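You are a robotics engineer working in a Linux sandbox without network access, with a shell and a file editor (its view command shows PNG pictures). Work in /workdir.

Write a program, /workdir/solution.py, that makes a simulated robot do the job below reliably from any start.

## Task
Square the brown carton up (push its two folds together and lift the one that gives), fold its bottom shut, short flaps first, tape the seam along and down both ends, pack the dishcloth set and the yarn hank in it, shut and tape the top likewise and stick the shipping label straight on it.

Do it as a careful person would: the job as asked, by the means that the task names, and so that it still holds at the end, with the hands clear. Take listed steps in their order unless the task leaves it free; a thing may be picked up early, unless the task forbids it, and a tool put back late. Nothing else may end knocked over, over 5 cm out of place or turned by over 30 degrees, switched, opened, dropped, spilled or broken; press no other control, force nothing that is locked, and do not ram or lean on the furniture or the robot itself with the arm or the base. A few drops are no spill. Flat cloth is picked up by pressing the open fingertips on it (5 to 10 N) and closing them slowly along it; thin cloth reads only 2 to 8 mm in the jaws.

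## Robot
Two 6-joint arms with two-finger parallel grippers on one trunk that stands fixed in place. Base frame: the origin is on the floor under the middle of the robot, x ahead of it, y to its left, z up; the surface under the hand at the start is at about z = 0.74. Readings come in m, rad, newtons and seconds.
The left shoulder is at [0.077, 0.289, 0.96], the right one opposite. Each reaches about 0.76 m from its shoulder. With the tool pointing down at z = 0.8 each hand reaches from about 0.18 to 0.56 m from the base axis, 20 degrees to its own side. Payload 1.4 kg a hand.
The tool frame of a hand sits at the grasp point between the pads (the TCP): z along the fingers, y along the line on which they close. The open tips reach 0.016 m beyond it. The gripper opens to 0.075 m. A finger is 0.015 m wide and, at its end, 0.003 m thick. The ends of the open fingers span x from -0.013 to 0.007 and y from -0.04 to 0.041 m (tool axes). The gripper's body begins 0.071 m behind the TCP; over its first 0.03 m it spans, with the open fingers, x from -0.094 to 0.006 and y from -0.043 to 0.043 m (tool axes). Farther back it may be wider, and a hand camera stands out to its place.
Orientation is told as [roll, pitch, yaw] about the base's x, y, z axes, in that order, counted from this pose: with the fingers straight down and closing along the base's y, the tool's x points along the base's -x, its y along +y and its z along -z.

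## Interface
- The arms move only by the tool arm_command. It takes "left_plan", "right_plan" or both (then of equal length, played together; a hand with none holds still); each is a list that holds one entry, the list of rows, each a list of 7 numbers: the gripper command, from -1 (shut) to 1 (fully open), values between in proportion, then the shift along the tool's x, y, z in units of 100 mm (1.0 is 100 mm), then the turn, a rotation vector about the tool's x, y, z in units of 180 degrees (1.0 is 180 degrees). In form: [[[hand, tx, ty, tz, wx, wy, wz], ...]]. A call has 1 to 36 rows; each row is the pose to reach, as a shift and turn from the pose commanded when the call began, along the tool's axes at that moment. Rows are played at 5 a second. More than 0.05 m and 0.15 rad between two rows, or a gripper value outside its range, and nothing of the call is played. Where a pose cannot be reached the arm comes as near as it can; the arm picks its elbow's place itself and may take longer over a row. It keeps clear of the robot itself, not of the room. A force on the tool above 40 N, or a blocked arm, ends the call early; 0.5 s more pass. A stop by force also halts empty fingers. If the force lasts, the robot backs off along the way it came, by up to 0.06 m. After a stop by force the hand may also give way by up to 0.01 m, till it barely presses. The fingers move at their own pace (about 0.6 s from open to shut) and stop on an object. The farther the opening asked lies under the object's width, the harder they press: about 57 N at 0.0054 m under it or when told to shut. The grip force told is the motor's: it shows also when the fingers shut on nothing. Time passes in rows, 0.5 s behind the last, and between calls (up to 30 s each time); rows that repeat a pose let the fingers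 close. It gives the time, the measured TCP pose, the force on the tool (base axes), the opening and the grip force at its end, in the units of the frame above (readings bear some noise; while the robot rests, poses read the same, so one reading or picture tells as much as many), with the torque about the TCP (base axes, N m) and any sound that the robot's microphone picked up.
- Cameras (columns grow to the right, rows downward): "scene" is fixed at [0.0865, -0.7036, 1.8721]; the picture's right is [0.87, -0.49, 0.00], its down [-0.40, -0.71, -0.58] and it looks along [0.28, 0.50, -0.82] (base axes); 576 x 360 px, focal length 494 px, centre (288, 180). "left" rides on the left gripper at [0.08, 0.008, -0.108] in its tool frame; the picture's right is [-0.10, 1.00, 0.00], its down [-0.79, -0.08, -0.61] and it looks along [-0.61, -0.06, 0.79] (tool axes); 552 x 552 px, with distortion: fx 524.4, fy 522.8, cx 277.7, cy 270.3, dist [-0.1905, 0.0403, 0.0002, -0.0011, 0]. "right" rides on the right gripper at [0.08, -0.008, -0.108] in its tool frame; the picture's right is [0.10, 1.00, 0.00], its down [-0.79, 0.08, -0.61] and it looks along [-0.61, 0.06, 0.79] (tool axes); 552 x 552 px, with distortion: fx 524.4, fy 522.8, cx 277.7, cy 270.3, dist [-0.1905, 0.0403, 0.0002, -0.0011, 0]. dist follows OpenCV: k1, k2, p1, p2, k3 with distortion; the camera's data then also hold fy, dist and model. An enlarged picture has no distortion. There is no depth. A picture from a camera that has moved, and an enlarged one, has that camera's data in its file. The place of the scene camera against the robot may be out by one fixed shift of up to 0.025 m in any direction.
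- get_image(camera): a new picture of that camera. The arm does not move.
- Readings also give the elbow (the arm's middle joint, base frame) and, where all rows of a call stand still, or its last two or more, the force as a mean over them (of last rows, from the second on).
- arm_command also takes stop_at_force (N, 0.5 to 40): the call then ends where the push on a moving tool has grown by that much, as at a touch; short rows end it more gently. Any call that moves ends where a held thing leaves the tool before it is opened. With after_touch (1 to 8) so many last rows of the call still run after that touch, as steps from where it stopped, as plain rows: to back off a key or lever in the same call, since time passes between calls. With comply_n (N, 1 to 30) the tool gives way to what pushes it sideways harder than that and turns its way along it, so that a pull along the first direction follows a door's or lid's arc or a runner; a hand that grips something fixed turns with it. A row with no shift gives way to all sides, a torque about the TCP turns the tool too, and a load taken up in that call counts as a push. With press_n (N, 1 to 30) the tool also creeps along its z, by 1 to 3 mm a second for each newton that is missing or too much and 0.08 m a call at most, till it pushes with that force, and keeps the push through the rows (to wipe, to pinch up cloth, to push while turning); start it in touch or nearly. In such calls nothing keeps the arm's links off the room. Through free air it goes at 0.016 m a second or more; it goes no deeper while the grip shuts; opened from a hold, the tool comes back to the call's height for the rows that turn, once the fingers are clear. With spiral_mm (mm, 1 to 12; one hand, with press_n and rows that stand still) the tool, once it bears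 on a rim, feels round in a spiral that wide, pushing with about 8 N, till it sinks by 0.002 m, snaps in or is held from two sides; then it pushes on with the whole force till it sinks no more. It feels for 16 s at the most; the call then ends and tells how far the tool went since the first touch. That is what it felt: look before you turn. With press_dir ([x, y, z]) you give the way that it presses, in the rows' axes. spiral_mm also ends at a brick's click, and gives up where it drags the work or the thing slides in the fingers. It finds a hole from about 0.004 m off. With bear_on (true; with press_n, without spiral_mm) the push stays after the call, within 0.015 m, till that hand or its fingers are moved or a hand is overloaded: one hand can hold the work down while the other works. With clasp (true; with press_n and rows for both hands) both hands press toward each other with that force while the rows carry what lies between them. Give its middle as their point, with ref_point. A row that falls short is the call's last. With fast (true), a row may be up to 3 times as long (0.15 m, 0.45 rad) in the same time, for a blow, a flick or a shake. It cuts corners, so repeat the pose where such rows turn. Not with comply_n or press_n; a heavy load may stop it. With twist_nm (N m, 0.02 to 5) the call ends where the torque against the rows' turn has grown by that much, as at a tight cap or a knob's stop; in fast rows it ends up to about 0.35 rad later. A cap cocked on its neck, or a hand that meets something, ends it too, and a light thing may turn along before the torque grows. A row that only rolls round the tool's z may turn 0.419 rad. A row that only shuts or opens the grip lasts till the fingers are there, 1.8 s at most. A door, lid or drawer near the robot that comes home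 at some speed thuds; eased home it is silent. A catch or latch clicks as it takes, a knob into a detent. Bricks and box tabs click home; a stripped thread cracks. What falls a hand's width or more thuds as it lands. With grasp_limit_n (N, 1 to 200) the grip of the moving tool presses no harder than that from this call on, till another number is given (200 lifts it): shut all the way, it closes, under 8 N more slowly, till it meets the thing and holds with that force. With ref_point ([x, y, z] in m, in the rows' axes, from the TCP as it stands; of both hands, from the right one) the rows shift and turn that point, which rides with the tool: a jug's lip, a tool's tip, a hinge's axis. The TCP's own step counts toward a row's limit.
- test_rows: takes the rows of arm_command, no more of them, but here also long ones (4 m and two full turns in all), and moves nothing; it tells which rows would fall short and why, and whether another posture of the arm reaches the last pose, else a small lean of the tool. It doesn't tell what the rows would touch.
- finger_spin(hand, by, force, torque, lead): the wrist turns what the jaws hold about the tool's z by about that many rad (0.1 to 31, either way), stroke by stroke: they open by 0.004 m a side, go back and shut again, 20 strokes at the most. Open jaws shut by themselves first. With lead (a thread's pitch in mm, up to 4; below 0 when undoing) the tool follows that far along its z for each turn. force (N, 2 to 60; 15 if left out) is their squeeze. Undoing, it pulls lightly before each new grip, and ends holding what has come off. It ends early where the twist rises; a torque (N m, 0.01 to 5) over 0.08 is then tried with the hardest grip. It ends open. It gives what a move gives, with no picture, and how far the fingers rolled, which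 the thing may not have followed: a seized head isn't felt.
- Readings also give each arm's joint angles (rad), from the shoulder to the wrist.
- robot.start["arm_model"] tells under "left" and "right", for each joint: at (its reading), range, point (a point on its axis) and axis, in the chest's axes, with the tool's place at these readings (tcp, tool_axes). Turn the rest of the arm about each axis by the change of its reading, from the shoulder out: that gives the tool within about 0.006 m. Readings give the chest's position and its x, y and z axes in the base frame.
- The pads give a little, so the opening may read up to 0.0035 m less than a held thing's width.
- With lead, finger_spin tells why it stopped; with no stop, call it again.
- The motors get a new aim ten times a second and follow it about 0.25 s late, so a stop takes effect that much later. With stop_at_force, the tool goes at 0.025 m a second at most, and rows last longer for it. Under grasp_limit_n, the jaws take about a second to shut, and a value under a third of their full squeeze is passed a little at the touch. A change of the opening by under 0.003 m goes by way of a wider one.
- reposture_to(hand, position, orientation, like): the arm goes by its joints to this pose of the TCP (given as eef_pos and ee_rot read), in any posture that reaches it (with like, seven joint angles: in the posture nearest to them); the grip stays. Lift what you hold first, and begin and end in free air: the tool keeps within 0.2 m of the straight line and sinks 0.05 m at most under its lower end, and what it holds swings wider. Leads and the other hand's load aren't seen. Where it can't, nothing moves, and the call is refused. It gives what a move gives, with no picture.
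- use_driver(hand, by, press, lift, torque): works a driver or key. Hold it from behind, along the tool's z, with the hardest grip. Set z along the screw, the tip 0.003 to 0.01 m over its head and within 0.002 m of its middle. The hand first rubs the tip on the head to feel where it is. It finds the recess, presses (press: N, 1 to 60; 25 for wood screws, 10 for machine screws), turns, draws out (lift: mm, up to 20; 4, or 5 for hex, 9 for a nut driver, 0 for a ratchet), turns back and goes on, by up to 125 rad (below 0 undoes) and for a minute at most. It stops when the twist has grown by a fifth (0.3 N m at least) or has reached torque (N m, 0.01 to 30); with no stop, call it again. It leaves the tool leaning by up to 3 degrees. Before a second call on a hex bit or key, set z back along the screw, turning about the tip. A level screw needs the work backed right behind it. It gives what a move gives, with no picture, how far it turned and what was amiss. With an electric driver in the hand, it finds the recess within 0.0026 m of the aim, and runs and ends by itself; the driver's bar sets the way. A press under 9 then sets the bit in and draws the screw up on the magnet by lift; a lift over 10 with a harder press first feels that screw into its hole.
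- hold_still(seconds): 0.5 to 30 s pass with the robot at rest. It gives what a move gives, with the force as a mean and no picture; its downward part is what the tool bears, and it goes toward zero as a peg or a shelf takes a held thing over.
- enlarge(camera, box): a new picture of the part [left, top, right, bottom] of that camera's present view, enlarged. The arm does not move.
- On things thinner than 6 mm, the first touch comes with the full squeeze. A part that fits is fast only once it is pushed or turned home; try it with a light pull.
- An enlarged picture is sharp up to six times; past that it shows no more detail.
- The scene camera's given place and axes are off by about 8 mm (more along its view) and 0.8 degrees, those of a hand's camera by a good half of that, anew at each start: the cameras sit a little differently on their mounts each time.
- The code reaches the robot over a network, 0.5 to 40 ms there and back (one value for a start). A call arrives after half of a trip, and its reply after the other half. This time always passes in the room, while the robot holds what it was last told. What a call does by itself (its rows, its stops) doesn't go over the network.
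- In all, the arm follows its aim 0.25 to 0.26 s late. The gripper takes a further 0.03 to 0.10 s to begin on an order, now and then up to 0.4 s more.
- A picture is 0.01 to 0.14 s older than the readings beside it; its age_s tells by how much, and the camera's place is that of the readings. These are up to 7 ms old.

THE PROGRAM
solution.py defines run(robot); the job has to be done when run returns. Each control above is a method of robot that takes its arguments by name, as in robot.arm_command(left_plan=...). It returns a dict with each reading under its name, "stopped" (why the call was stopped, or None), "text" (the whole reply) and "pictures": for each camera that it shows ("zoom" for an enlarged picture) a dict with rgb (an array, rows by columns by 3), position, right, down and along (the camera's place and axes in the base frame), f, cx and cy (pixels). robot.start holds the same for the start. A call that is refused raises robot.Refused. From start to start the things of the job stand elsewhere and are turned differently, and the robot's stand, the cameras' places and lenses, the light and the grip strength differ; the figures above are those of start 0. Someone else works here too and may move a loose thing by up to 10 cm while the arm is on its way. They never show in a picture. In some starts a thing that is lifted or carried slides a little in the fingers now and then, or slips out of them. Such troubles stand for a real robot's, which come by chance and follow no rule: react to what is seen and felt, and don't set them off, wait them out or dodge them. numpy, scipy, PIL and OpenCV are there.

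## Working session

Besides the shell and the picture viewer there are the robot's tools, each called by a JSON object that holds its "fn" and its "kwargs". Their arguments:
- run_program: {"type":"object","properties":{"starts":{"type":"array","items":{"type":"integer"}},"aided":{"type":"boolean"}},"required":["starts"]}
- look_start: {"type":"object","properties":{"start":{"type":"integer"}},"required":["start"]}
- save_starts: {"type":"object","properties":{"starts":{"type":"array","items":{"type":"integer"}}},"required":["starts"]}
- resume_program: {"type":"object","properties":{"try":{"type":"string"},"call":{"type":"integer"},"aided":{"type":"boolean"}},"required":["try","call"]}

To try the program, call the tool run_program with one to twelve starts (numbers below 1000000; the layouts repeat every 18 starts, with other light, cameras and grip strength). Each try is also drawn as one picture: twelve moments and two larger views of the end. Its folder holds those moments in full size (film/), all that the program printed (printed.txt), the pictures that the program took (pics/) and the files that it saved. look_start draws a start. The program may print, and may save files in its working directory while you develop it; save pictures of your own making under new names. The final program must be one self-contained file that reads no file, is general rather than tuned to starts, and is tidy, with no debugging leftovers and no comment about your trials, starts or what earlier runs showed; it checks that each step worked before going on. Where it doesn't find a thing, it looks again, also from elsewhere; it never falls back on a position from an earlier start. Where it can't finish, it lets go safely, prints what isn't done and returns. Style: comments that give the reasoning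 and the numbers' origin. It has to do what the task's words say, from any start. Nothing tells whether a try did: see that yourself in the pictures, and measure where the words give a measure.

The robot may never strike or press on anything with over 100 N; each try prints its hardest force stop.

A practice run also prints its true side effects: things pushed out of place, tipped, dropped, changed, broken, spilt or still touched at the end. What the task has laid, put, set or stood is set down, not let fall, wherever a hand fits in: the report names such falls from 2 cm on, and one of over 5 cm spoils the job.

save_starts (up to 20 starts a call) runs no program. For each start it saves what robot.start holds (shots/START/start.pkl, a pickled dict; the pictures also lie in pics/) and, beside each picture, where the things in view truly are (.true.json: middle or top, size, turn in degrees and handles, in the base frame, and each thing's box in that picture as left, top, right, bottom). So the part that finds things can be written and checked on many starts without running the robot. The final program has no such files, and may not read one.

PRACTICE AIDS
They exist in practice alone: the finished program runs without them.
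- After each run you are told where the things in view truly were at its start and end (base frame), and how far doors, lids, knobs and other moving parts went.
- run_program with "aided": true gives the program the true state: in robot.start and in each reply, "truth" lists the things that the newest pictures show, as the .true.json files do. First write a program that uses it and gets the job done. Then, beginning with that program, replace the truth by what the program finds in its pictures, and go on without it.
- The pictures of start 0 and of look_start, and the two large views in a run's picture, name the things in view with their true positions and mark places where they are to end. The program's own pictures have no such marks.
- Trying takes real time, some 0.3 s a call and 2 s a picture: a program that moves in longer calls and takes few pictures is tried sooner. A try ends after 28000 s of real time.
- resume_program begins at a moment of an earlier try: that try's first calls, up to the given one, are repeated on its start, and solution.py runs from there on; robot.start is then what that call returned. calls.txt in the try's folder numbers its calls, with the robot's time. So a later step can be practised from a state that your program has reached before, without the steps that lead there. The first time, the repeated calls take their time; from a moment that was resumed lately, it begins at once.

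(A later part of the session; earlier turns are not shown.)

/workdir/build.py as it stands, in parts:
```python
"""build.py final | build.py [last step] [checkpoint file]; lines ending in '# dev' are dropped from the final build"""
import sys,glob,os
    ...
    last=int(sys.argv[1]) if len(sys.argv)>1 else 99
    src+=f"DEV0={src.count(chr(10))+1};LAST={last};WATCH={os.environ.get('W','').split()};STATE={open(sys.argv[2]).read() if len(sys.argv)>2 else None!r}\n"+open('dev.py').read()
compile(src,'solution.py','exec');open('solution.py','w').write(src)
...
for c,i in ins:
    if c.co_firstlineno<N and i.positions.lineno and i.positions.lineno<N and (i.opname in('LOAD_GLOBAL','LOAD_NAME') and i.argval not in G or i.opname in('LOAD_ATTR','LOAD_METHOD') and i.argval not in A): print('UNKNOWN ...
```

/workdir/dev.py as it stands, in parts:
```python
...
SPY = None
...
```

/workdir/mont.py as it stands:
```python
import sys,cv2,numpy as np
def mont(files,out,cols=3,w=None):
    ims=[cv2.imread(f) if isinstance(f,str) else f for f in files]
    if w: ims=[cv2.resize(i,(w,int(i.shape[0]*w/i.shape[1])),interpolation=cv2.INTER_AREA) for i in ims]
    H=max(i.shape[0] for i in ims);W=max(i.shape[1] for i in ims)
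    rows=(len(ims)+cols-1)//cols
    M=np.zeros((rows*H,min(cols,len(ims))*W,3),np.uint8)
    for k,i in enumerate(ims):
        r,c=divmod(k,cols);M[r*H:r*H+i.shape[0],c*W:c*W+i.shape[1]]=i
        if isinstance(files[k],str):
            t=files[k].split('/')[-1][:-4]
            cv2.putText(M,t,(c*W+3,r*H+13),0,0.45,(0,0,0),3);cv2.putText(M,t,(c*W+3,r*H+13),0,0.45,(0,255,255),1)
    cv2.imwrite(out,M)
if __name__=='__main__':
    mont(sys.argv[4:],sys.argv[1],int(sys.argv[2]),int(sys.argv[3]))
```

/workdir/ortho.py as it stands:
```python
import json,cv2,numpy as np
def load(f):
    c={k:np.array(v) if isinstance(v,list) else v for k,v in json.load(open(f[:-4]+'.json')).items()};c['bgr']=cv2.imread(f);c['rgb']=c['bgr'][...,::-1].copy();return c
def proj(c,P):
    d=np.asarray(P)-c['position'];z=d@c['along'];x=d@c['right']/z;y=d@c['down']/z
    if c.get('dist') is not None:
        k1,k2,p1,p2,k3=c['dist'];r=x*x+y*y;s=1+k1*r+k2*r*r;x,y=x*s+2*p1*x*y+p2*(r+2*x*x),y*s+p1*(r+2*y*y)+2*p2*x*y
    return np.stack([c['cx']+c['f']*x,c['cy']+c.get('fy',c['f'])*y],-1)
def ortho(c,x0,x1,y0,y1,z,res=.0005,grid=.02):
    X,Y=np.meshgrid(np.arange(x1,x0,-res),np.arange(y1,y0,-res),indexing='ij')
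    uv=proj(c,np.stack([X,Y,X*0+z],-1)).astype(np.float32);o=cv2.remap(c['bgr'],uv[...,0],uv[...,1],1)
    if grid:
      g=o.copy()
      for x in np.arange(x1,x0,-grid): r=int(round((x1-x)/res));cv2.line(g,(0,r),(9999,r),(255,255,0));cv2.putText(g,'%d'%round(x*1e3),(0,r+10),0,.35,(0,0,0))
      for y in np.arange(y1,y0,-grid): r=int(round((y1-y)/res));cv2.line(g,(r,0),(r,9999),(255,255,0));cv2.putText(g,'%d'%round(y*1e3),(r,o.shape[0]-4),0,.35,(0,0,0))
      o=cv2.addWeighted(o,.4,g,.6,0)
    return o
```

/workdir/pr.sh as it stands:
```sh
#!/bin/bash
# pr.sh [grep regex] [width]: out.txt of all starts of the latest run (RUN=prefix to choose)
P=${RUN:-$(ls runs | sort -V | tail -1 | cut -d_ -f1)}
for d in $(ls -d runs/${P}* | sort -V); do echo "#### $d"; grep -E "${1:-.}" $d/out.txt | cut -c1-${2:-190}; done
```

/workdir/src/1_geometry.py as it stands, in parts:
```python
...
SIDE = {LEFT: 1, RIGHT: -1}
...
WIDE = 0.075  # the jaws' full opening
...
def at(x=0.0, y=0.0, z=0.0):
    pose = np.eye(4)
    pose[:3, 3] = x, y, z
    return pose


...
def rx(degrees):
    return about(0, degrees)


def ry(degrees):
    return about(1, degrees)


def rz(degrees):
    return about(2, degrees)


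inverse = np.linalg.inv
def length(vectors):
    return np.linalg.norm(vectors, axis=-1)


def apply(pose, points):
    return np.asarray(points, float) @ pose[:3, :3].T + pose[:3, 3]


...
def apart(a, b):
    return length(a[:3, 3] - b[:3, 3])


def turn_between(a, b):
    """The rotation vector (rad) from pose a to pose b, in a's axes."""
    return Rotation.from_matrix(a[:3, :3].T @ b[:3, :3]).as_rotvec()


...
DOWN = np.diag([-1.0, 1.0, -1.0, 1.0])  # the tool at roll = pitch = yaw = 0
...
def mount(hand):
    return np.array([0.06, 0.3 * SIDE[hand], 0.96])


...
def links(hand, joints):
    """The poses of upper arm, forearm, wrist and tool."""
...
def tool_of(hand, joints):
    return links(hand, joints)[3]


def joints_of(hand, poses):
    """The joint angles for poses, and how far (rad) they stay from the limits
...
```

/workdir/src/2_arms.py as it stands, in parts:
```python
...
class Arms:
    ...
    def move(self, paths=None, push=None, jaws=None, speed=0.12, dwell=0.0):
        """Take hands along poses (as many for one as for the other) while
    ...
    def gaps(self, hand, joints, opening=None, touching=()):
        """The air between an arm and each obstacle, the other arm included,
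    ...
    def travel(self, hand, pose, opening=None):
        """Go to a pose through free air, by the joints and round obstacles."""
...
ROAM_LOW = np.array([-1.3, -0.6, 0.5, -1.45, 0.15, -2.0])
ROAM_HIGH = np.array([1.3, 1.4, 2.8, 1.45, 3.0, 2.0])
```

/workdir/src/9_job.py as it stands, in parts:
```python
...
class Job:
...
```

{"fn": "resume_program", "kwargs": {"try": "043_start13", "call": 115, "aided": true}}

```text
start 13: the program ran to its end; ended at 287 s after 30 calls; force stops 0; side effects: order cloths broken; picture: runs/044_start13/film.png
truly, at the start (base frame, m): brown carton middle [0.51, 0.138, 0.742], turned -80.0 degrees; dishcloth set middle [0.47, 0.448, 0.765], turned -109.0 degrees; brown carton inside top [0.466, 0.13, 0.818], turned -80.0 degrees; yarn hank middle [0.689, 0.369, 0.766], turned -112.0 degrees; shipping label middle [0.699, -0.285, 0.815], turned -94.0 degrees; brown carton left bottom flap middle [0.42, 0.158, 0.748], turned to 0.0 degrees (shut 90.0, open 0.0); brown carton front bottom flap middle [0.423, 0.123, 0.742], turned to 0.0 degrees (shut 90.0, open 0.0); brown carton back bottom flap middle [0.449, -0.025, 0.751], turned to 0.0 degrees (shut 90.0, open 0.0); brown carton right bottom flap middle [0.458, -0.059, 0.744], turned to -0.0 degrees (shut 90.0, open 0.0); brown carton left wall middle [0.504, 0.173, 0.748], turned to 2.0 degrees (shut 90.0, open 0.0); brown carton back wall middle [0.536, -0.009, 0.751], turned to 178.0 degrees (shut 90.0, open 0.0); brown carton left top flap middle [0.588, 0.187, 0.748], turned to 0.0 degrees (shut 90.0, open 0.0); brown carton front top flap middle [0.598, 0.154, 0.742], turned to 0.0 degrees (shut 90.0, open 0.0); brown carton back top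 flap middle [0.624, 0.006, 0.751], turned to 0.0 degrees (shut 90.0, open 0.0)
truly, at the end (base frame, m): brown carton middle [0.454, 0.036, 0.742], turned -55.0 degrees; dishcloth set middle [0.442, 0.468, 0.765], turned -178.0 degrees; yarn hank middle [0.689, 0.369, 0.766], turned -112.0 degrees; shipping label middle [0.699, -0.285, 0.815], turned -94.0 degrees; brown carton left top flap middle [0.475, 0.154, 0.814], turned to -0.0 degrees (shut 90.0, open 0.0); brown carton left wall middle [0.406, 0.105, 0.814], turned to 67.9 degrees (shut 90.0, open 0.0); brown carton back top flap middle [0.56, 0.042, 0.884], turned to 0.3 degrees (shut 90.0, open 0.0); brown carton left bottom flap middle [0.337, 0.055, 0.814], turned to 0.0 degrees (shut 90.0, open 0.0); brown carton back wall middle [0.487, -0.01, 0.884], turned to 112.1 degrees (shut 90.0, open 0.0); red tape gun middle [0.545, -0.332, 0.769], turned -99.0 degrees; brown carton back bottom flap middle [0.415, -0.061, 0.884], turned to 0.3 degrees (shut 90.0, open 0.0); brown carton front top flap middle [0.527, 0.088, 0.743], turned to 1.2 degrees (shut 90.0, open 0.0); brown carton right bottom flap middle [0.466, -0.126, 0.813], turned to 1.4 degrees (shut 90.0, open 0.0); brown carton front bottom flap middle [0.382, -0.015, 0.742], turned to 0.0 degrees (shut 90.0, open 0.0); brown carton right top flap middle [0.605, -0.028, 0.812], turned to -0.1 degrees (shut 90.0, open 0.0)
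truly, parts that move: brown carton left bottom flap turns from 90 (shut) to 0 (open) degrees: 0 at the start, 0 to 0 on the way, 0 at the end; brown carton front bottom flap turns from 90 (shut) to 0 (open) degrees: 0 at the start, -0.3 to 0.1 on the way, 0 at the end; brown carton back bottom flap turns from 90 (shut) to 0 (open) degrees: 0 at the start, 0 to 0.3 on the way, 0.3 at the end; brown carton right bottom flap turns from 90 (shut) to 0 (open) degrees: -0 at the start, -0.1 to 1.6 on the way, 1.4 at the end; brown carton left wall turns from 90 (shut) to 0 (open) degrees: 2 at the start, 2 to 135 on the way, 67.9 at the end; brown carton back wall turns from 90 (shut) to 0 (open) degrees: 178 at the start, 45 to 178 on the way, 112.1 at the end; brown carton left top flap turns from 90 (shut) to 0 (open) degrees: 0 at the start, 0 to 2.9 on the way, -0 at the end; brown carton front top flap turns from 90 (shut) to 0 (open) degrees: 0 at the start, 0 to 2.5 on the way, 1.2 at the end
```

```bash
cd /workdir && ./pr.sh . 190; cat > w.sh <<'E'
#!/bin/bash
# w.sh cols width sed-range [glob]: montage of watch pictures of the latest run
R=${RUN:-$(ls -d runs/* | sort -V | tail -1)}; rm -f v/a.png
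python3 mont.py v/a.png ${1:-4} ${2:-400} $(ls $R/${4:-w_*}.jpg | sed -n "${3:-p}")
E
chmod +x w.sh; ./w.sh 4 380 '3,10p'
```

```text
#### runs/044_start13
[115] == STEP 4 turning it bottom up t 246.7 cpu 1
[115]  choose carry:1351 l [50.0, 70.0, 1.0] spare 0.28 gap 0.017 table 0.2s
[117]  choose carry:1351 r [50.0, 65.0, 1.0] spare 0.23 gap 0.019 table 0.2s
[120] w carry:1363 l[ -1 125 76][0 0 1] r[ 1 -126 79][-1 -1 1] T mid(.471,.128,.819,3.1) fw[.471,.128,.742]-87 t0 wall 90 b[0,0,0,0] t[1,0,0,0]
[122] w carry:1364 l[ -5 109 76][-1 6 2] r[ 7 -117 79][ 0 -7 0] T mid(.485,.136,.819,11.6) fw[.484,.139,.742]-79 t0 wall 88 b[0,0,0,0] t[1,0,0,0]
[122] clamp 0.2266 [-0.005  0.109  0.076] [ 0.007 -0.117  0.079]
[124] w carry:1370 l[-10 98 106][-2 6 -1] r[ 4 -129 103][ 2 -6 -2] T mid(.487,.128,.841,14.2) fw[.473,.13,.765]-76 t9 wall 87 b[0,0,0,0] t[1,0,0,0]
[126] w carry:1370 l[-11 76 132][-1 6 -2] r[ -5 -151 128][ 0 -6 -1] T mid(.484,.104,.862,12.7) fw[.454,.106,.792]-77 t22 wall 85 b[0,0,0,0] t[1,0,0,0]
[128] w carry:1370 l[-22 32 161][-3 1 -1] r[ -29 -166 160][-1 -2 -2] T mid(.51,.088,.88,39.2) fw[.443,.088,.842]-50 t54 wall 55 b[0,1,0,0] t[1,0,2,0]
[130] w carry:1370 l[-27 -3 175][-2 -1 1] r[ -40 -195 173][-2 0 -1] T mid(.509,.057,.879,37.9) fw[.442,.062,.842]-52 t54 wall 52 b[0,1,0,0] t[1,0,2,0]
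[132] w carry:1370 l[-32 -35 166][-2 1 1] r[ -50 -228 163][-2 1 1] T mid(.51,.025,.869,38.4) fw[.447,.039,.828]-51 t45 wall 48 b[0,1,0,0] t[1,0,2,0]
[134] w carry:1370 l[-33 -53 158][-1 1 1] r[ -53 -245 151][-2 0 1] T mid(.51,.008,.86,38.6) fw[.45,.028,.818]-51 t38 wall 44 b[0,1,0,0] t[0,0,2,0]
[136] w carry:1372 l[-33 -54 140][3 0 1] r[ -55 -246 129][0 0 0] T mid(.51,.005,.849,38.6) fw[.454,.031,.805]-51 t32 wall 42 b[0,1,0,0] t[0,0,2,0]
[138] w carry:1372 l[-33 -54 135][-1 1 2] r[ -55 -246 126][-2 1 0] T mid(.511,.004,.847,38.8) fw[.455,.031,.803]-51 t31 wall 41 b[0,2,0,0] t[0,0,2,0]
[140] w carry:1373 l[-27 -26 127][-3 -1 0] r[ -54 -269 122][-2 1 0] T mid(.503,.008,.847,39.0) fw[.455,.026,.79]-51 t24 wall 54 b[0,2,0,0] t[0,0,2,0]
[142] w carry:1373 l[-24 1 136][-3 0 0] r[ -55 -297 134][-2 2 0] T mid(.471,.013,.813,35.4) fw[.454,.036,.742]-55 t0 wall 68 b[0,1,0,0] t[0,0,1,0]
[145] carton (0.467, -0.036, 48.9) [] iou 0.770 T fw[.454,.036,.742]-55 t0 wall 68 b[0,1,0,0] t[0,0,1,0]
[145] == DONE t 287.2 T fw[.454,.036,.742]-55 t0 wall 68 b[0,1,0,0] t[0,0,1,0]
```

View /workdir/v/a.png

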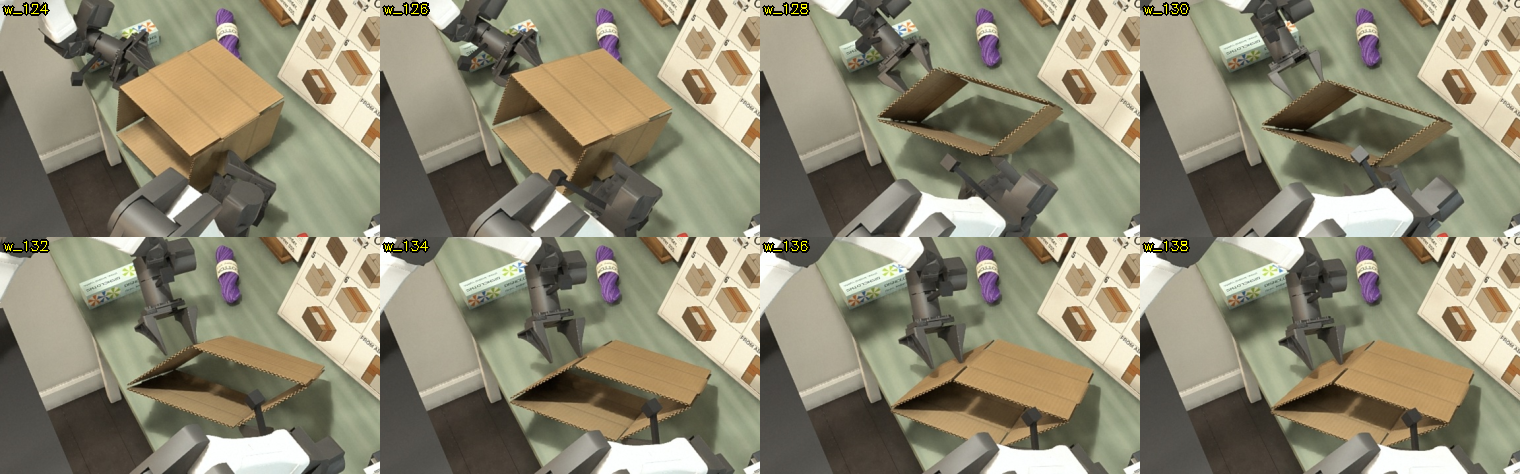

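```bash
cd /workdir && ./w.sh 2 760 '1,2p'
```

```text
(no output)
```

View /workdir/v/a.png

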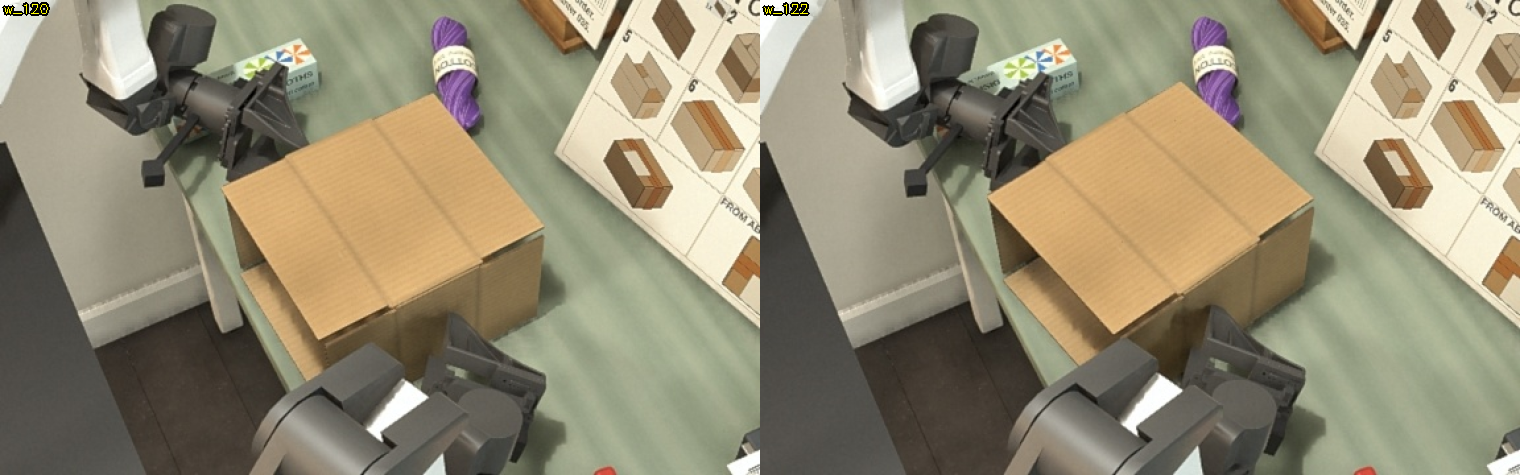

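```bash
cd /workdir && python3 - <<'E'
s=open('build.py').read()
s=s.replace("+open('dev.py').read()","+open('dev.py').read()+(open(os.environ['X']).read() if 'X' in os.environ else '')")
open('build.py','w').write(s)
E
cat > exp/c1.py <<'E'

def _cal(job):
    a,b=job.arms,job.bench;rng=np.random.default_rng(1);L=a.room['leaflet'][0].frame;out=[]
    for h in SIDE:
        park=a.aim[h];P=[]
        while len(P)<30:
            q=rng.uniform(ROAM_LOW,ROAM_HIGH);T=tool_of(h,q);cam=apply(T,(.08,0,-.108));d=T[:3,:3]@(-.61,0,.79)
            to=apply(L,(0,0,.12))-cam
            if d@to/length(to)<.95 or T[2,3]>1.05 or length(to)>.65 or length(to)<.25 or to[0]/length(to)<.6 or a.gaps(h,q,WIDE).min()<.03: continue
            P.append(T)
        P+=[P[0],P[5],P[0]]
        for T in P:
            a.travel(h,T,WIDE);a.move({h:T},dwell=.4);p=SPY.get_image(camera=h)['pictures'][h]
            out.append((h,p,{k:v for k,v in a.reply.items() if k not in('pictures','truth','text')},a.sense[h].copy()))
        a.travel(h,park)
    pickle.dump(out,open('cal.pkl','wb'))
Job.steps=lambda j:[('',0),('cal',lambda:_cal(j))]
E
X=exp/c1.py python3 build.py 4 runs/042_start13/ck1; python3 -c "import cv2;print(cv2.__version__,hasattr(cv2,'SIFT_create'))"
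```

```text
4.12.0 True
```

{"fn": "resume_program", "kwargs": {"try": "042_start13", "call": 30}}

```text
start 13: the program ran to its end; ended at 472 s after 201 calls; force stops 0; side effects: none; picture: runs/045_start13/film.png
truly, at the start (base frame, m): brown carton middle [0.51, 0.138, 0.742], turned -80.0 degrees; dishcloth set middle [0.47, 0.448, 0.765], turned -109.0 degrees; brown carton inside top [0.466, 0.13, 0.818], turned -80.0 degrees; yarn hank middle [0.689, 0.369, 0.766], turned -112.0 degrees; shipping label middle [0.699, -0.285, 0.815], turned -94.0 degrees; brown carton left bottom flap middle [0.42, 0.158, 0.748], turned to 0.0 degrees (shut 90.0, open 0.0); brown carton front bottom flap middle [0.423, 0.123, 0.742], turned to 0.0 degrees (shut 90.0, open 0.0); brown carton back bottom flap middle [0.449, -0.025, 0.751], turned to 0.0 degrees (shut 90.0, open 0.0); brown carton right bottom flap middle [0.458, -0.059, 0.744], turned to -0.0 degrees (shut 90.0, open 0.0); brown carton left wall middle [0.504, 0.173, 0.748], turned to 2.0 degrees (shut 90.0, open 0.0); brown carton back wall middle [0.536, -0.009, 0.751], turned to 178.0 degrees (shut 90.0, open 0.0); brown carton left top flap middle [0.588, 0.187, 0.748], turned to 0.0 degrees (shut 90.0, open 0.0); brown carton front top flap middle [0.598, 0.154, 0.742], turned to 0.0 degrees (shut 90.0, open 0.0); brown carton back top flap middle [0.624, 0.006, 0.751], turned to 0.0 degrees (shut 90.0, open 0.0)
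truly, at the end (base frame, m): brown carton middle [0.51, 0.138, 0.742], turned -80.0 degrees; dishcloth set middle [0.47, 0.448, 0.765], turned -109.0 degrees; brown carton inside top [0.466, 0.13, 0.818], turned -80.0 degrees; yarn hank middle [0.689, 0.369, 0.766], turned -112.0 degrees; shipping label middle [0.699, -0.285, 0.815], turned -94.0 degrees; brown carton back bottom flap middle [0.449, -0.025, 0.751], turned to 0.0 degrees (shut 90.0, open 0.0); brown carton right bottom flap middle [0.458, -0.059, 0.744], turned to -0.0 degrees (shut 90.0, open 0.0); brown carton back wall middle [0.536, -0.009, 0.751], turned to 178.0 degrees (shut 90.0, open 0.0); brown carton left bottom flap middle [0.42, 0.158, 0.748], turned to 0.0 degrees (shut 90.0, open 0.0); brown carton front bottom flap middle [0.423, 0.123, 0.742], turned to 0.0 degrees (shut 90.0, open 0.0); brown carton left wall middle [0.504, 0.173, 0.748], turned to 2.0 degrees (shut 90.0, open 0.0)
truly, parts that move: brown carton left bottom flap turns from 90 (shut) to 0 (open) degrees: 0 at the start, 0 to 0 on the way, 0 at the end; brown carton front bottom flap turns from 90 (shut) to 0 (open) degrees: 0 at the start, 0 to 0 on the way, 0 at the end; brown carton back bottom flap turns from 90 (shut) to 0 (open) degrees: 0 at the start, 0 to 0 on the way, 0 at the end; brown carton right bottom flap turns from 90 (shut) to 0 (open) degrees: -0 at the start, -0 to -0 on the way, -0 at the end; brown carton left wall turns from 90 (shut) to 0 (open) degrees: 2 at the start, 2 to 2 on the way, 2 at the end; brown carton back wall turns from 90 (shut) to 0 (open) degrees: 178 at the start, 178 to 178 on the way, 178 at the end; brown carton left top flap turns from 90 (shut) to 0 (open) degrees: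 0 at the start, 0 to 0 on the way, 0 at the end; brown carton front top flap turns from 90 (shut) to 0 (open) degrees: 0 at the start, 0 to 0 on the way, 0 at the end
```

```bash
cd /workdir && ./pr.sh . 150 | tail -5; X=exp/c1.py python3 build.py 4 runs/042_start0/ck1
```

```text
#### runs/045_start13
[30] == STEP 1 cal t 58.5 cpu 0
[231] == DONE t 471.8 T wall - b[-,-,-,-] t[-,-,-,-]
```

{"fn": "resume_program", "kwargs": {"try": "042_start0", "call": 29}}

```text
start 0: the program ran to its end; ended at 447 s after 202 calls; force stops 0; side effects: none; picture: runs/046_start0/film.png
truly, at the start (base frame, m): brown carton middle [0.488, -0.075, 0.742], turned -70.0 degrees; dishcloth set middle [0.402, 0.171, 0.765], turned -100.0 degrees; brown carton inside top [0.446, -0.09, 0.818], turned -70.0 degrees; yarn hank middle [0.6, 0.201, 0.766], turned -78.0 degrees; shipping label middle [0.603, -0.386, 0.815], turned -78.0 degrees; brown carton front bottom flap middle [0.404, -0.104, 0.742], turned to 0.0 degrees (shut 90.0, open 0.0); brown carton back bottom flap middle [0.454, -0.246, 0.751], turned to 0.0 degrees (shut 90.0, open 0.0); brown carton left bottom flap middle [0.396, -0.07, 0.748], turned to 0.0 degrees (shut 90.0, open 0.0); brown carton back wall middle [0.538, -0.216, 0.751], turned to 178.0 degrees (shut 90.0, open 0.0); brown carton left wall middle [0.476, -0.042, 0.748], turned to 2.0 degrees (shut 90.0, open 0.0); brown carton front top flap middle [0.571, -0.045, 0.742], turned to 0.0 degrees (shut 90.0, open 0.0); brown carton left top flap middle [0.556, -0.013, 0.748], turned to 0.0 degrees (shut 90.0, open 0.0); brown carton back top flap middle [0.622, -0.186, 0.751], turned to 0.0 degrees (shut 90.0, open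 0.0); label feeder middle [0.629, -0.38, 0.777], turned -78.0 degrees; red tape gun middle [0.419, -0.508, 0.769], turned -74.0 degrees
truly, at the end (base frame, m): brown carton middle [0.488, -0.075, 0.742], turned -70.0 degrees; dishcloth set middle [0.402, 0.171, 0.765], turned -100.0 degrees; brown carton inside top [0.446, -0.09, 0.818], turned -70.0 degrees; yarn hank middle [0.6, 0.201, 0.766], turned -78.0 degrees; shipping label middle [0.603, -0.386, 0.815], turned -78.0 degrees; brown carton left bottom flap middle [0.396, -0.07, 0.748], turned to 0.0 degrees (shut 90.0, open 0.0); brown carton front bottom flap middle [0.404, -0.104, 0.742], turned to 0.0 degrees (shut 90.0, open 0.0); brown carton back bottom flap middle [0.454, -0.246, 0.751], turned to 0.0 degrees (shut 90.0, open 0.0); brown carton right bottom flap middle [0.47, -0.277, 0.744], turned to -0.0 degrees (shut 90.0, open 0.0); brown carton left wall middle [0.476, -0.042, 0.748], turned to 2.0 degrees (shut 90.0, open 0.0)
truly, parts that move: brown carton front bottom flap turns from 90 (shut) to 0 (open) degrees: 0 at the start, 0 to 0 on the way, 0 at the end; brown carton back bottom flap turns from 90 (shut) to 0 (open) degrees: 0 at the start, 0 to 0 on the way, 0 at the end; brown carton left bottom flap turns from 90 (shut) to 0 (open) degrees: 0 at the start, 0 to 0 on the way, 0 at the end; brown carton back wall turns from 90 (shut) to 0 (open) degrees: 178 at the start, 178 to 178 on the way, 178 at the end; brown carton left wall turns from 90 (shut) to 0 (open) degrees: 2 at the start, 2 to 2 on the way, 2 at the end; brown carton front top flap turns from 90 (shut) to 0 (open) degrees: 0 at the start, 0 to 0 on the way, 0 at the end; brown carton left top flap turns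 from 90 (shut) to 0 (open) degrees: 0 at the start, 0 to 0 on the way, 0 at the end; brown carton back top flap turns from 90 (shut) to 0 (open) degrees: 0 at the start, 0 to 0 on the way, 0 at the end
```

```bash
cd /workdir && cat > /tmp/sfm.py <<'E'
import sys;sys.path.insert(0,'/workdir')
from lib import *
from scipy.sparse import coo_matrix
from scipy.sparse.csgraph import connected_components
run=sys.argv[1];D=pickle.load(open(f'runs/{run}/cal.pkl','rb'))
cv2.imwrite('v/a.png',np.vstack([np.hstack([cv2.resize(d[1]['rgb'][...,::-1],(190,190)) for d in D[i:i+8]]) for i in(0,33)]))
sift=cv2.SIFT_create(1200);F=[]
for h,p,r,_ in D:
    k,d=sift.detectAndCompute(cv2.cvtColor(p['rgb'],7),None);K=np.array([[p['f'],0,p['cx']],[0,p['fy'],p['cy']],[0,0,1]])
    uv=cv2.undistortPointsIter(np.array([x.pt for x in k])[:,None],K,np.array(p['dist'],float),None,None,(3,30,1e-9))[:,0]
    C=np.eye(4);C[:3,:3]=Rotation.from_matrix(np.array([p[k] for k in('right','down','along')]).T).as_matrix();C[:3,3]=p['position'];F.append((uv,d,C))
off=np.cumsum([0]+[len(f[0]) for f in F]);E=[];bf=cv2.BFMatcher()
for i in range(len(F)):
    near=np.argsort([apart(F[i][2],f[2]) for f in F])[1:22]
    for j in near[::2]:
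        m=np.array([(a.queryIdx,a.trainIdx) for a,b in bf.knnMatch(F[i][1],F[j][1],2) if a.distance<.7*b.distance])
        if len(m)<25: continue
        ri=np.c_[F[i][0][m[:,0]],np.ones(len(m))]@F[i][2][:3,:3].T
        m=m[(length(F[i][0][m[:,0]]-F[j][0][m[:,1]])>.01)]
        if len(m)<25: continue
        _,ok=cv2.findEssentialMat(F[i][0][m[:,0]],F[j][0][m[:,1]],np.eye(3),cv2.RANSAC,.99,.0015)
        m=m[ok[:,0]>0]
        if len(m)>18:E.append(m+(off[i],off[j]))
E=np.vstack(E);n,lab=connected_components(coo_matrix((np.ones(len(E)),E.T),(off[-1],)*2))
img=np.repeat(np.arange(len(F)),np.diff(off));uv=np.vstack([f[0] for f in F]);cnt=np.bincount(lab);keep=cnt[lab]>=5
img,uv=img[keep],uv[keep];_,pt=np.unique(lab[keep],return_inverse=True)
C0=np.array([f[2] for f in F]);C=C0.copy();N=len(C);P=pt.max()+1
def tri(w):
    r=np.einsum('nij,nj->ni',C[img,:3,:3],np.c_[uv,np.ones(len(uv))]);r/=length(r)[:,None];M=(np.eye(3)-r[:,:,None]*r[:,None])*w[:,None,None]
    A=np.zeros((P,3,3));b=np.zeros((P,3));np.add.at(A,pt,M);np.add.at(b,pt,np.einsum('nij,nj->ni',M,C[img,:3,3]));return np.linalg.solve(A+1e-3*np.eye(3),(b+1e-3*np.r_[.8,0,.85])[...,None])[...,0]
X=tri(np.ones(len(uv)))
for it,s in enumerate([.1,.1,.05,.03,.02,.01,.005,.003]+[.0015]*12):
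    R=C[img,:3,:3];l=np.einsum('nji,nj->ni',R,X[pt]-C[img,:3,3]);z=np.maximum(l[:,2:],.05);e=uv-l[:,:2]/z;w=1/(1+(length(e)/s)**2)**2/s**2
    Jp=np.zeros((len(l),2,3));Jp[:,0,0]=Jp[:,1,1]=1/z[:,0];Jp[:,:,2]=-l[:,:2]/z**2
    JX=Jp@R.transpose(0,2,1);JC=np.concatenate([-Jp,np.cross(Jp,l[:,None])],2)
    U=np.zeros((N,6,6));V=np.zeros((P,3,3))+np.eye(3)*30;W=np.zeros((N,P,6,3));gc=np.zeros((N,6));gx=np.zeros((P,3));ww=w[:,None,None]
    np.add.at(U,img,JC.transpose(0,2,1)@JC*ww);np.add.at(V,pt,JX.transpose(0,2,1)@JX*ww);np.add.at(W,(img,pt),JC.transpose(0,2,1)@JX*ww);np.add.at(gc,img,np.einsum('nij,ni->nj',JC*ww,e));np.add.at(gx,pt,np.einsum('nij,ni->nj',JX*ww,e))
    pr=np.r_[[1/.02**2]*3,[1/.2**2]*3];U+=np.diag(pr);gc+=pr*np.array([np.r_[(inverse(a)@b)[:3,3],turn_between(a,b)] for a,b in zip(C,C0)])
    Vi=inverse(V);Y=(W@Vi).transpose(0,2,1,3).reshape(6*N,-1);Wm=W.transpose(0,2,1,3).reshape(6*N,-1)
    from scipy.linalg import block_diag
    dc=np.linalg.solve(block_diag(*U)-Y@Wm.T,gc.ravel()-Y@gx.ravel());X+=np.einsum('nij,nj->ni',Vi,gx-(Wm.T@dc).reshape(-1,3))
    for i,d in enumerate(dc.reshape(-1,6)): T=at(*d[:3]);T[:3,:3]=Rotation.from_rotvec(d[3:]).as_matrix();C[i]=C[i]@T
inl=length(e)<.003;print(P,len(uv),inl.mean(),np.median(length(e))*524,np.bincount(img[inl],minlength=N))
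pickle.dump((C,C0,np.bincount(img[inl],minlength=N),[(d[0],d[2],d[3]) for d in D],X,(img[inl],pt[inl],uv[inl])),open(f'/tmp/sfm_{run}.pkl','wb'))
for a,b in((0,30),(0,32),(5,31),(33,63),(33,65),(38,64)):
    Ea,Eb=inverse(C0[a])@C[a],inverse(C0[b])@C[b];print('repeat',(1000*(Ea-Eb)[:3,3]).round(1),np.degrees(turn_between(Ea,Eb)).round(2),'err',(1000*Ea[:3,3]).round(),np.degrees(turn_between(at(),Ea)).round(1))
E
time python3 /tmp/sfm.py 046_start0;python3 /tmp/sfm.py 045_start13
```

```text
969 17590 0.747583854462763 0.37160096168567774 [319 324 258 167 226 259 320 318 226 199 304 149 224 232 245 169 186 257 194 163 143 262  80 348 114 333 221 123 284 273 330 255 307 186 143 196 120  37 278 216 210 199 261  69  16  56 176  60 219
 199  81 136  53  92  82 198 167 252 206  34 216 259 254 201 267 199]
repeat [0.2 0.4 0.4] [-0.01  0.06 -0.08] err [18.  2.  9.] [1.9 0.4 1.6]
repeat [-0.6  0.7  0.9] [0.13 0.03 0.03] err [18.  2.  9.] [1.9 0.4 1.6]
repeat [ 0.4 -0.5  0.1] [-0.01  0.04 -0.09] err [-4.  4. -4.] [ 1.3  0.8 -3.6]
repeat [ 1.  -0.3 -0.2] [ 0.07  0.04 -0.  ] err [-7.  9. -8.] [ 2.   0.4 -2.6]
repeat [ 1.  -0.4 -0.1] [0.06 0.04 0.01] err [-7.  9. -8.] [ 2.   0.4 -2.6]
repeat [ 0.4 -0.5 -0. ] [0.03 0.04 0.09] err [-5. -9. -0.] [-0.7  2.2 -2.8]
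1133 18915 0.7696537139836109 0.3406152899286309 [179 231 260 225 231 262 336 177 224  42 197 240 161 314 162 244 242 356 107 278 232 307 258 270 183 328  50 193 372 139 183 284 178 148 154 242 107 319  72 202 235 244 305 295 164 208 289 292 146
 292 269 210 271  94 291 199 311 140 152 351 290 191 209 157 100 164]
repeat [0.3 0.1 0.3] [ 0.08 -0.    0.03] err [ -1.  11. -10.] [ 2.1 -1.6 -0.7]
repeat [-0.6  2.6  1.2] [ 0.18 -0.05  0.14] err [ -1.  11. -10.] [ 2.1 -1.6 -0.7]
repeat [-0.6 -0.6 -1.7] [ 0.05  0.32 -0.06] err [-7.  2. -4.] [-0.3 -2.1 -3.2]
repeat [-1.4 -0.   0.2] [-0.01  0.25 -0.11] err [-4. -4.  0.] [ 1.4 -0.1 -2.6]
repeat [ 0.2  0.2 -0.6] [-0.02  0.04 -0.05] err [-4. -4.  0.] [ 1.4 -0.1 -2.6]
repeat [ 0.4 -0.8  0.2] [0.07 0.02 0.16] err [-2. -4.  2.] [ 2.1  0.6 -2.3]
real	0m22.339s
user	0m27.447s
sys	0m1.278s
```

View /workdir/v/a.png

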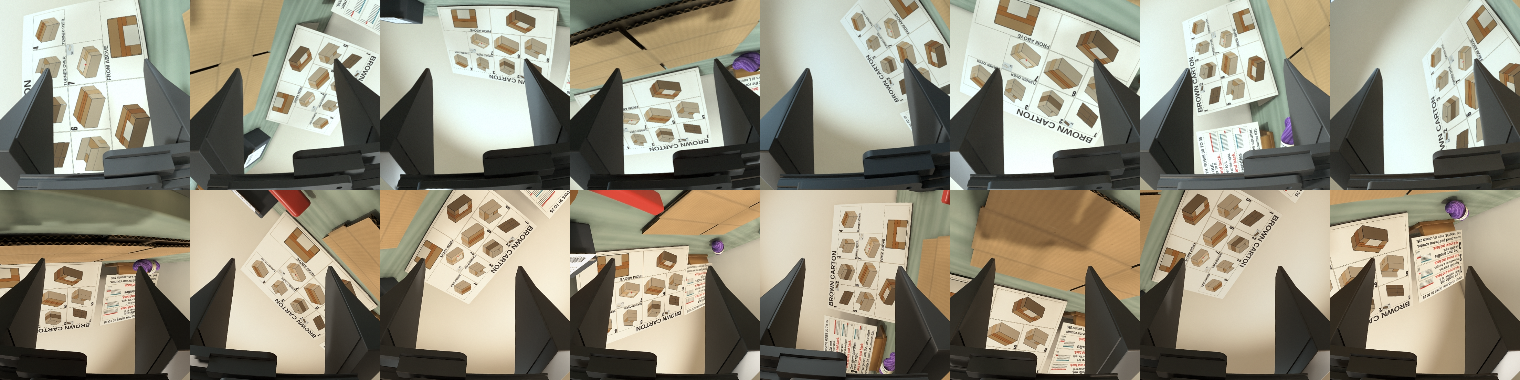

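```bash
cd /workdir && cat > /tmp/fitm.py <<'E'
import sys;sys.path.insert(0,'/workdir')
from lib import *
from scipy.optimize import least_squares
def P6(x): T=at(*x[:3]);T[:3,:3]=Rotation.from_rotvec(x[3:6]).as_matrix();return T
def grav(h,q):
    def U(q):
        u,f,w,t=links(h,q);return 9.81*(1.47*(u@(0,0,.13,1))[...,2]+.98*(f@(.12,0,.055,1))[...,2]+.47*(w@(.06,0,.05,1))[...,2]+.4*(t@(-.044,0,-.166,1))[...,2]+.55*(t@(-.04,0,-.1,1))[...,2])
    return np.stack([(U(q+1e-5*e)-U(q))/1e-5 for e in np.eye(6)],-1)
def run(name,terms,show=True):
    C,C0,n,D,X,_=pickle.load(open(f'/tmp/sfm_{name}.pkl','rb'));S={}
    for h in SIDE:
        I=[i for i,d in enumerate(D) if d[0]==h and n[i]>100]
        T=np.array([at(*D[i][1][h+'_eef_pos'])@(lambda r:rz(r[2])@ry(r[1])@rx(r[0]))(np.degrees(D[i][1][h+'_ee_rot']))@DOWN for i in I])
        M=inverse(T)@C0[I];m=M.mean(0);m[:3,:3]=Rotation.from_matrix(m[:3,:3]).as_matrix();T=C0[I]@inverse(m)
        q=joints_of(h,T)[0];S[h]=(I,q,m,grav(h,q),np.array([D[i][2] for i in I]),T)
    K=len(terms)*6
    def res(x,full=False):
        G=P6(x[:6]);out=[]
        for k,h in enumerate(SIDE):
            I,q,m,g,se,_=S[h];p=dict(zip(terms,x[7+k*K:7+(k+1)*K].reshape(-1,6)));z=np.zeros(6)
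            qq=q+p.get('off',z)+p.get('gain',z)*(q-q.mean(0))-p.get('flex',z)*g+p.get('back',z)*se+p.get('sgn',z)*np.tanh(g*10)+p.get('quad',z)*(q-q.mean(0))**2
            A=at(*mount(h))@P6(p.get('base',z))@at(*-mount(h))@tool_of(h,qq)@m@P6(p.get('cam',z));B=C[I].copy();B[:,:3,3]=(B[:,:3,3]-(.4,0,.9))*(1+x[6]);B=at(.4,0,.9)@G@B
            E=inverse(A)@B@at(z=.3);out.append(np.c_[(E[:,:3,3]-(0,0,.3))*1000,np.degrees(Rotation.from_matrix(E[:,:3,:3]).as_rotvec())*3])
        out=np.vstack(out);return out if full else np.r_[out.ravel(),x*10]
    r=least_squares(res,np.zeros(7+2*K),loss='soft_l1');o=res(r.x,True)
    print(name,terms,'rms mm/deg',(np.sqrt((o**2).mean(0))/[1,1,1,3,3,3]).round(2))
    if show:
        for k,h in enumerate(SIDE): print('   ',h,*[f'{t}{(1000*v).round(1)}' for t,v in zip(terms,r.x[7+k*K:7+(k+1)*K].reshape(-1,6))])
    return o,S
if __name__=='__main__':
  for name in('046_start0','045_start13'):
    run(name,['cam','off'])
    for t in('gain','flex','back','sgn','base'):run(name,['cam','off',t],t=='flex')
E
python3 /tmp/fitm.py
```

```text
046_start0 ['cam', 'off'] rms mm/deg [1.47 1.39 0.77 0.26 0.23 0.24]
    left cam[  3.4   0.6   6.8 -13.    2.7  -5.9] off[-28.4  10.1  19.2  48.4 -69.1   6. ]
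    right cam[ -0.4   1.9   0.8   1.7   2.4 -16.6] off[ -2.9   8.7  15.   26.7 -34.1 -14.6]
046_start0 ['cam', 'off', 'gain'] rms mm/deg [1.23 1.03 0.66 0.17 0.19 0.16]
046_start0 ['cam', 'off', 'flex'] rms mm/deg [1.25 1.15 0.62 0.2  0.18 0.16]
    left cam[  3.3   1.1   7.  -11.2   2.6  -7.5] off[-27.8   3.   18.3  37.4 -68.5   7.2] flex[ -0.    1.    1.1  11.   12.3 -14.1]
    right cam[ -0.3   2.3   2.2   4.1   4.  -12.8] off[ -1.   -3.   17.1  19.4 -33.  -12.6] flex[-0.   1.2  1.   9.  28.  49.2]
046_start0 ['cam', 'off', 'back'] rms mm/deg [1.28 0.92 0.64 0.23 0.22 0.21]
046_start0 ['cam', 'off', 'sgn'] rms mm/deg [1.41 1.39 0.73 0.24 0.21 0.2 ]
046_start0 ['cam', 'off', 'base'] rms mm/deg [1.38 0.99 0.7  0.14 0.19 0.17]
045_start13 ['cam', 'off'] rms mm/deg [1.13 1.3  0.92 0.17 0.19 0.23]
    left cam[ -2.5   5.7   1.9 -12.5   8.6   0.9] off[ 19.    9.4  -4.1 -71.3 -51.9   4.9]
    right cam[ -0.4   0.5   0.6   0.5  19.  -13.5] off[-20.3  12.    1.7  10.8  38.5 -22.6]
045_start13 ['cam', 'off', 'gain'] rms mm/deg [1.   1.09 0.81 0.15 0.15 0.13]
045_start13 ['cam', 'off', 'flex'] rms mm/deg [0.94 1.11 0.79 0.15 0.16 0.14]
    left cam[ -2.9   5.9   1.  -10.8   9.3   0.3] off[ 15.2  -8.5   3.3 -72.2 -52.4   5.8] flex[ 0.   1.2  0.6  3.6 34.2 44.9]
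    right cam[ -0.2   0.4   1.    1.6  19.1 -11.2] off[-14.1   2.7   3.9   7.8  39.4 -20.8] flex[ 0.   0.8  0.1  6.5 16.  44.6]
045_start13 ['cam', 'off', 'back'] rms mm/deg [0.67 0.71 0.74 0.15 0.14 0.23]
045_start13 ['cam', 'off', 'sgn'] rms mm/deg [1.12 1.27 0.84 0.14 0.17 0.17]
045_start13 ['cam', 'off', 'base'] rms mm/deg [1.04 1.23 0.88 0.16 0.14 0.15]
```

```bash
cd /workdir && cat > /tmp/f2.py <<'E'
from fitm import *
for name in('046_start0','045_start13'):
    o,S=run(name,['cam','off','flex','back','sgn'])
print('grav',S['left'][3].mean(0),S['left'][3].std(0))
r=pickle.load(open('/tmp/sfm_045_start13.pkl','rb'))[3]
for h in SIDE:
    I,q=S[h][:2];d=q-np.array([r[i][1][h+'_joint angles'] for i in I])[:,[0,1,3,4,5,6]];print(d.mean(0)*1e3,d.std(0)*1e3,S[h][2][:3])
print(r[0][1]['left_eef_pos'],r[0][1]['left_joint angles'])
E
cd /tmp && python3 f2.py
```

```text
046_start0 ['cam', 'off', 'flex', 'back', 'sgn'] rms mm/deg [1.1  0.64 0.54 0.2  0.19 0.14]
    left cam[  3.4   1.2   6.9 -11.7   2.6  -7.8] off[-26.4   3.8   6.8  18.8 -69.1   7.4] flex[ 0.   0.9  1.3 10.4 -6.1 -0.7] back[-2.  -0.8 -0.6  0.1 -1.1 -0.9] sgn[  0.   -3.8  -6.8 -18.8  -4.    7.4]
    right cam[ -0.2   2.6   1.6   3.2   4.  -12.6] off[ -1.9   0.8   4.6  19.5 -32.4 -12.4] flex[ 0.   1.1  2.   5.9 20.   1.2] back[-2.9 -1.1 -0.4 -1.5 -0.7 -0.2] sgn[ -0.   -0.8  -4.6  -2.9  -2.2 -10.8]
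045_start13 ['cam', 'off', 'flex', 'back', 'sgn'] rms mm/deg [0.39 0.47 0.5  0.09 0.14 0.12]
    left cam[ -2.7   5.7   2.5 -10.6   9.3  -1.3] off[  18.2   -1.4    1.4 -126.7  -51.6    7. ] flex[ 0.   1.1  0.3  4.8 13.3  0.8] back[-2.5 -0.4 -0.6  0.1 -1.1 -0.4] sgn[  0.    1.4  -1.4 -52.7  -4.7  -6.2]
    right cam[ -0.3   0.7   1.1   2.3  20.3 -10.6] off[-17.5   4.    0.7   2.7  40.  -21. ] flex[0.  0.8 0.3 8.  3.9 0.2] back[-2.8 -0.6 -0.5 -0.5 -0.6 -1.4] sgn[-0.  -4.  -0.7 -2.7 -3.4 -0.4]
grav [ 0.    -6.899 -4.889 -1.009  0.002  0.009] [0.    2.56  0.833 0.266 0.154 0.012]
[ 0.018  0.094  1.319 -1.844 -0.686 -0.551] [0.956 0.932 1.479 2.362 1.311 1.236] [[-0.098 -0.787 -0.609  0.08 ]
 [ 0.995 -0.078 -0.061  0.008]
 [ 0.    -0.612  0.791 -0.108]]
[ 0.204 -0.712  0.42  -0.521  1.179  0.623] [0.833 0.905 1.328 1.763 0.697 1.005] [[ 0.097 -0.787 -0.61   0.08 ]
 [ 0.995  0.077  0.059 -0.008]
 [ 0.    -0.612  0.79  -0.108]]
[0.6083, 0.0159, 0.9183] [0.333, 0.778, 0.0, 1.71, -0.553, 1.279, 1.77]
```

```bash
cd /workdir && rm -f v/a.png && python3 mont.py v/a.png 5 384 $(for i in $(seq 0 17); do echo shots/$i/pics/000_scene.png; done)
```

```text
(no output)
```

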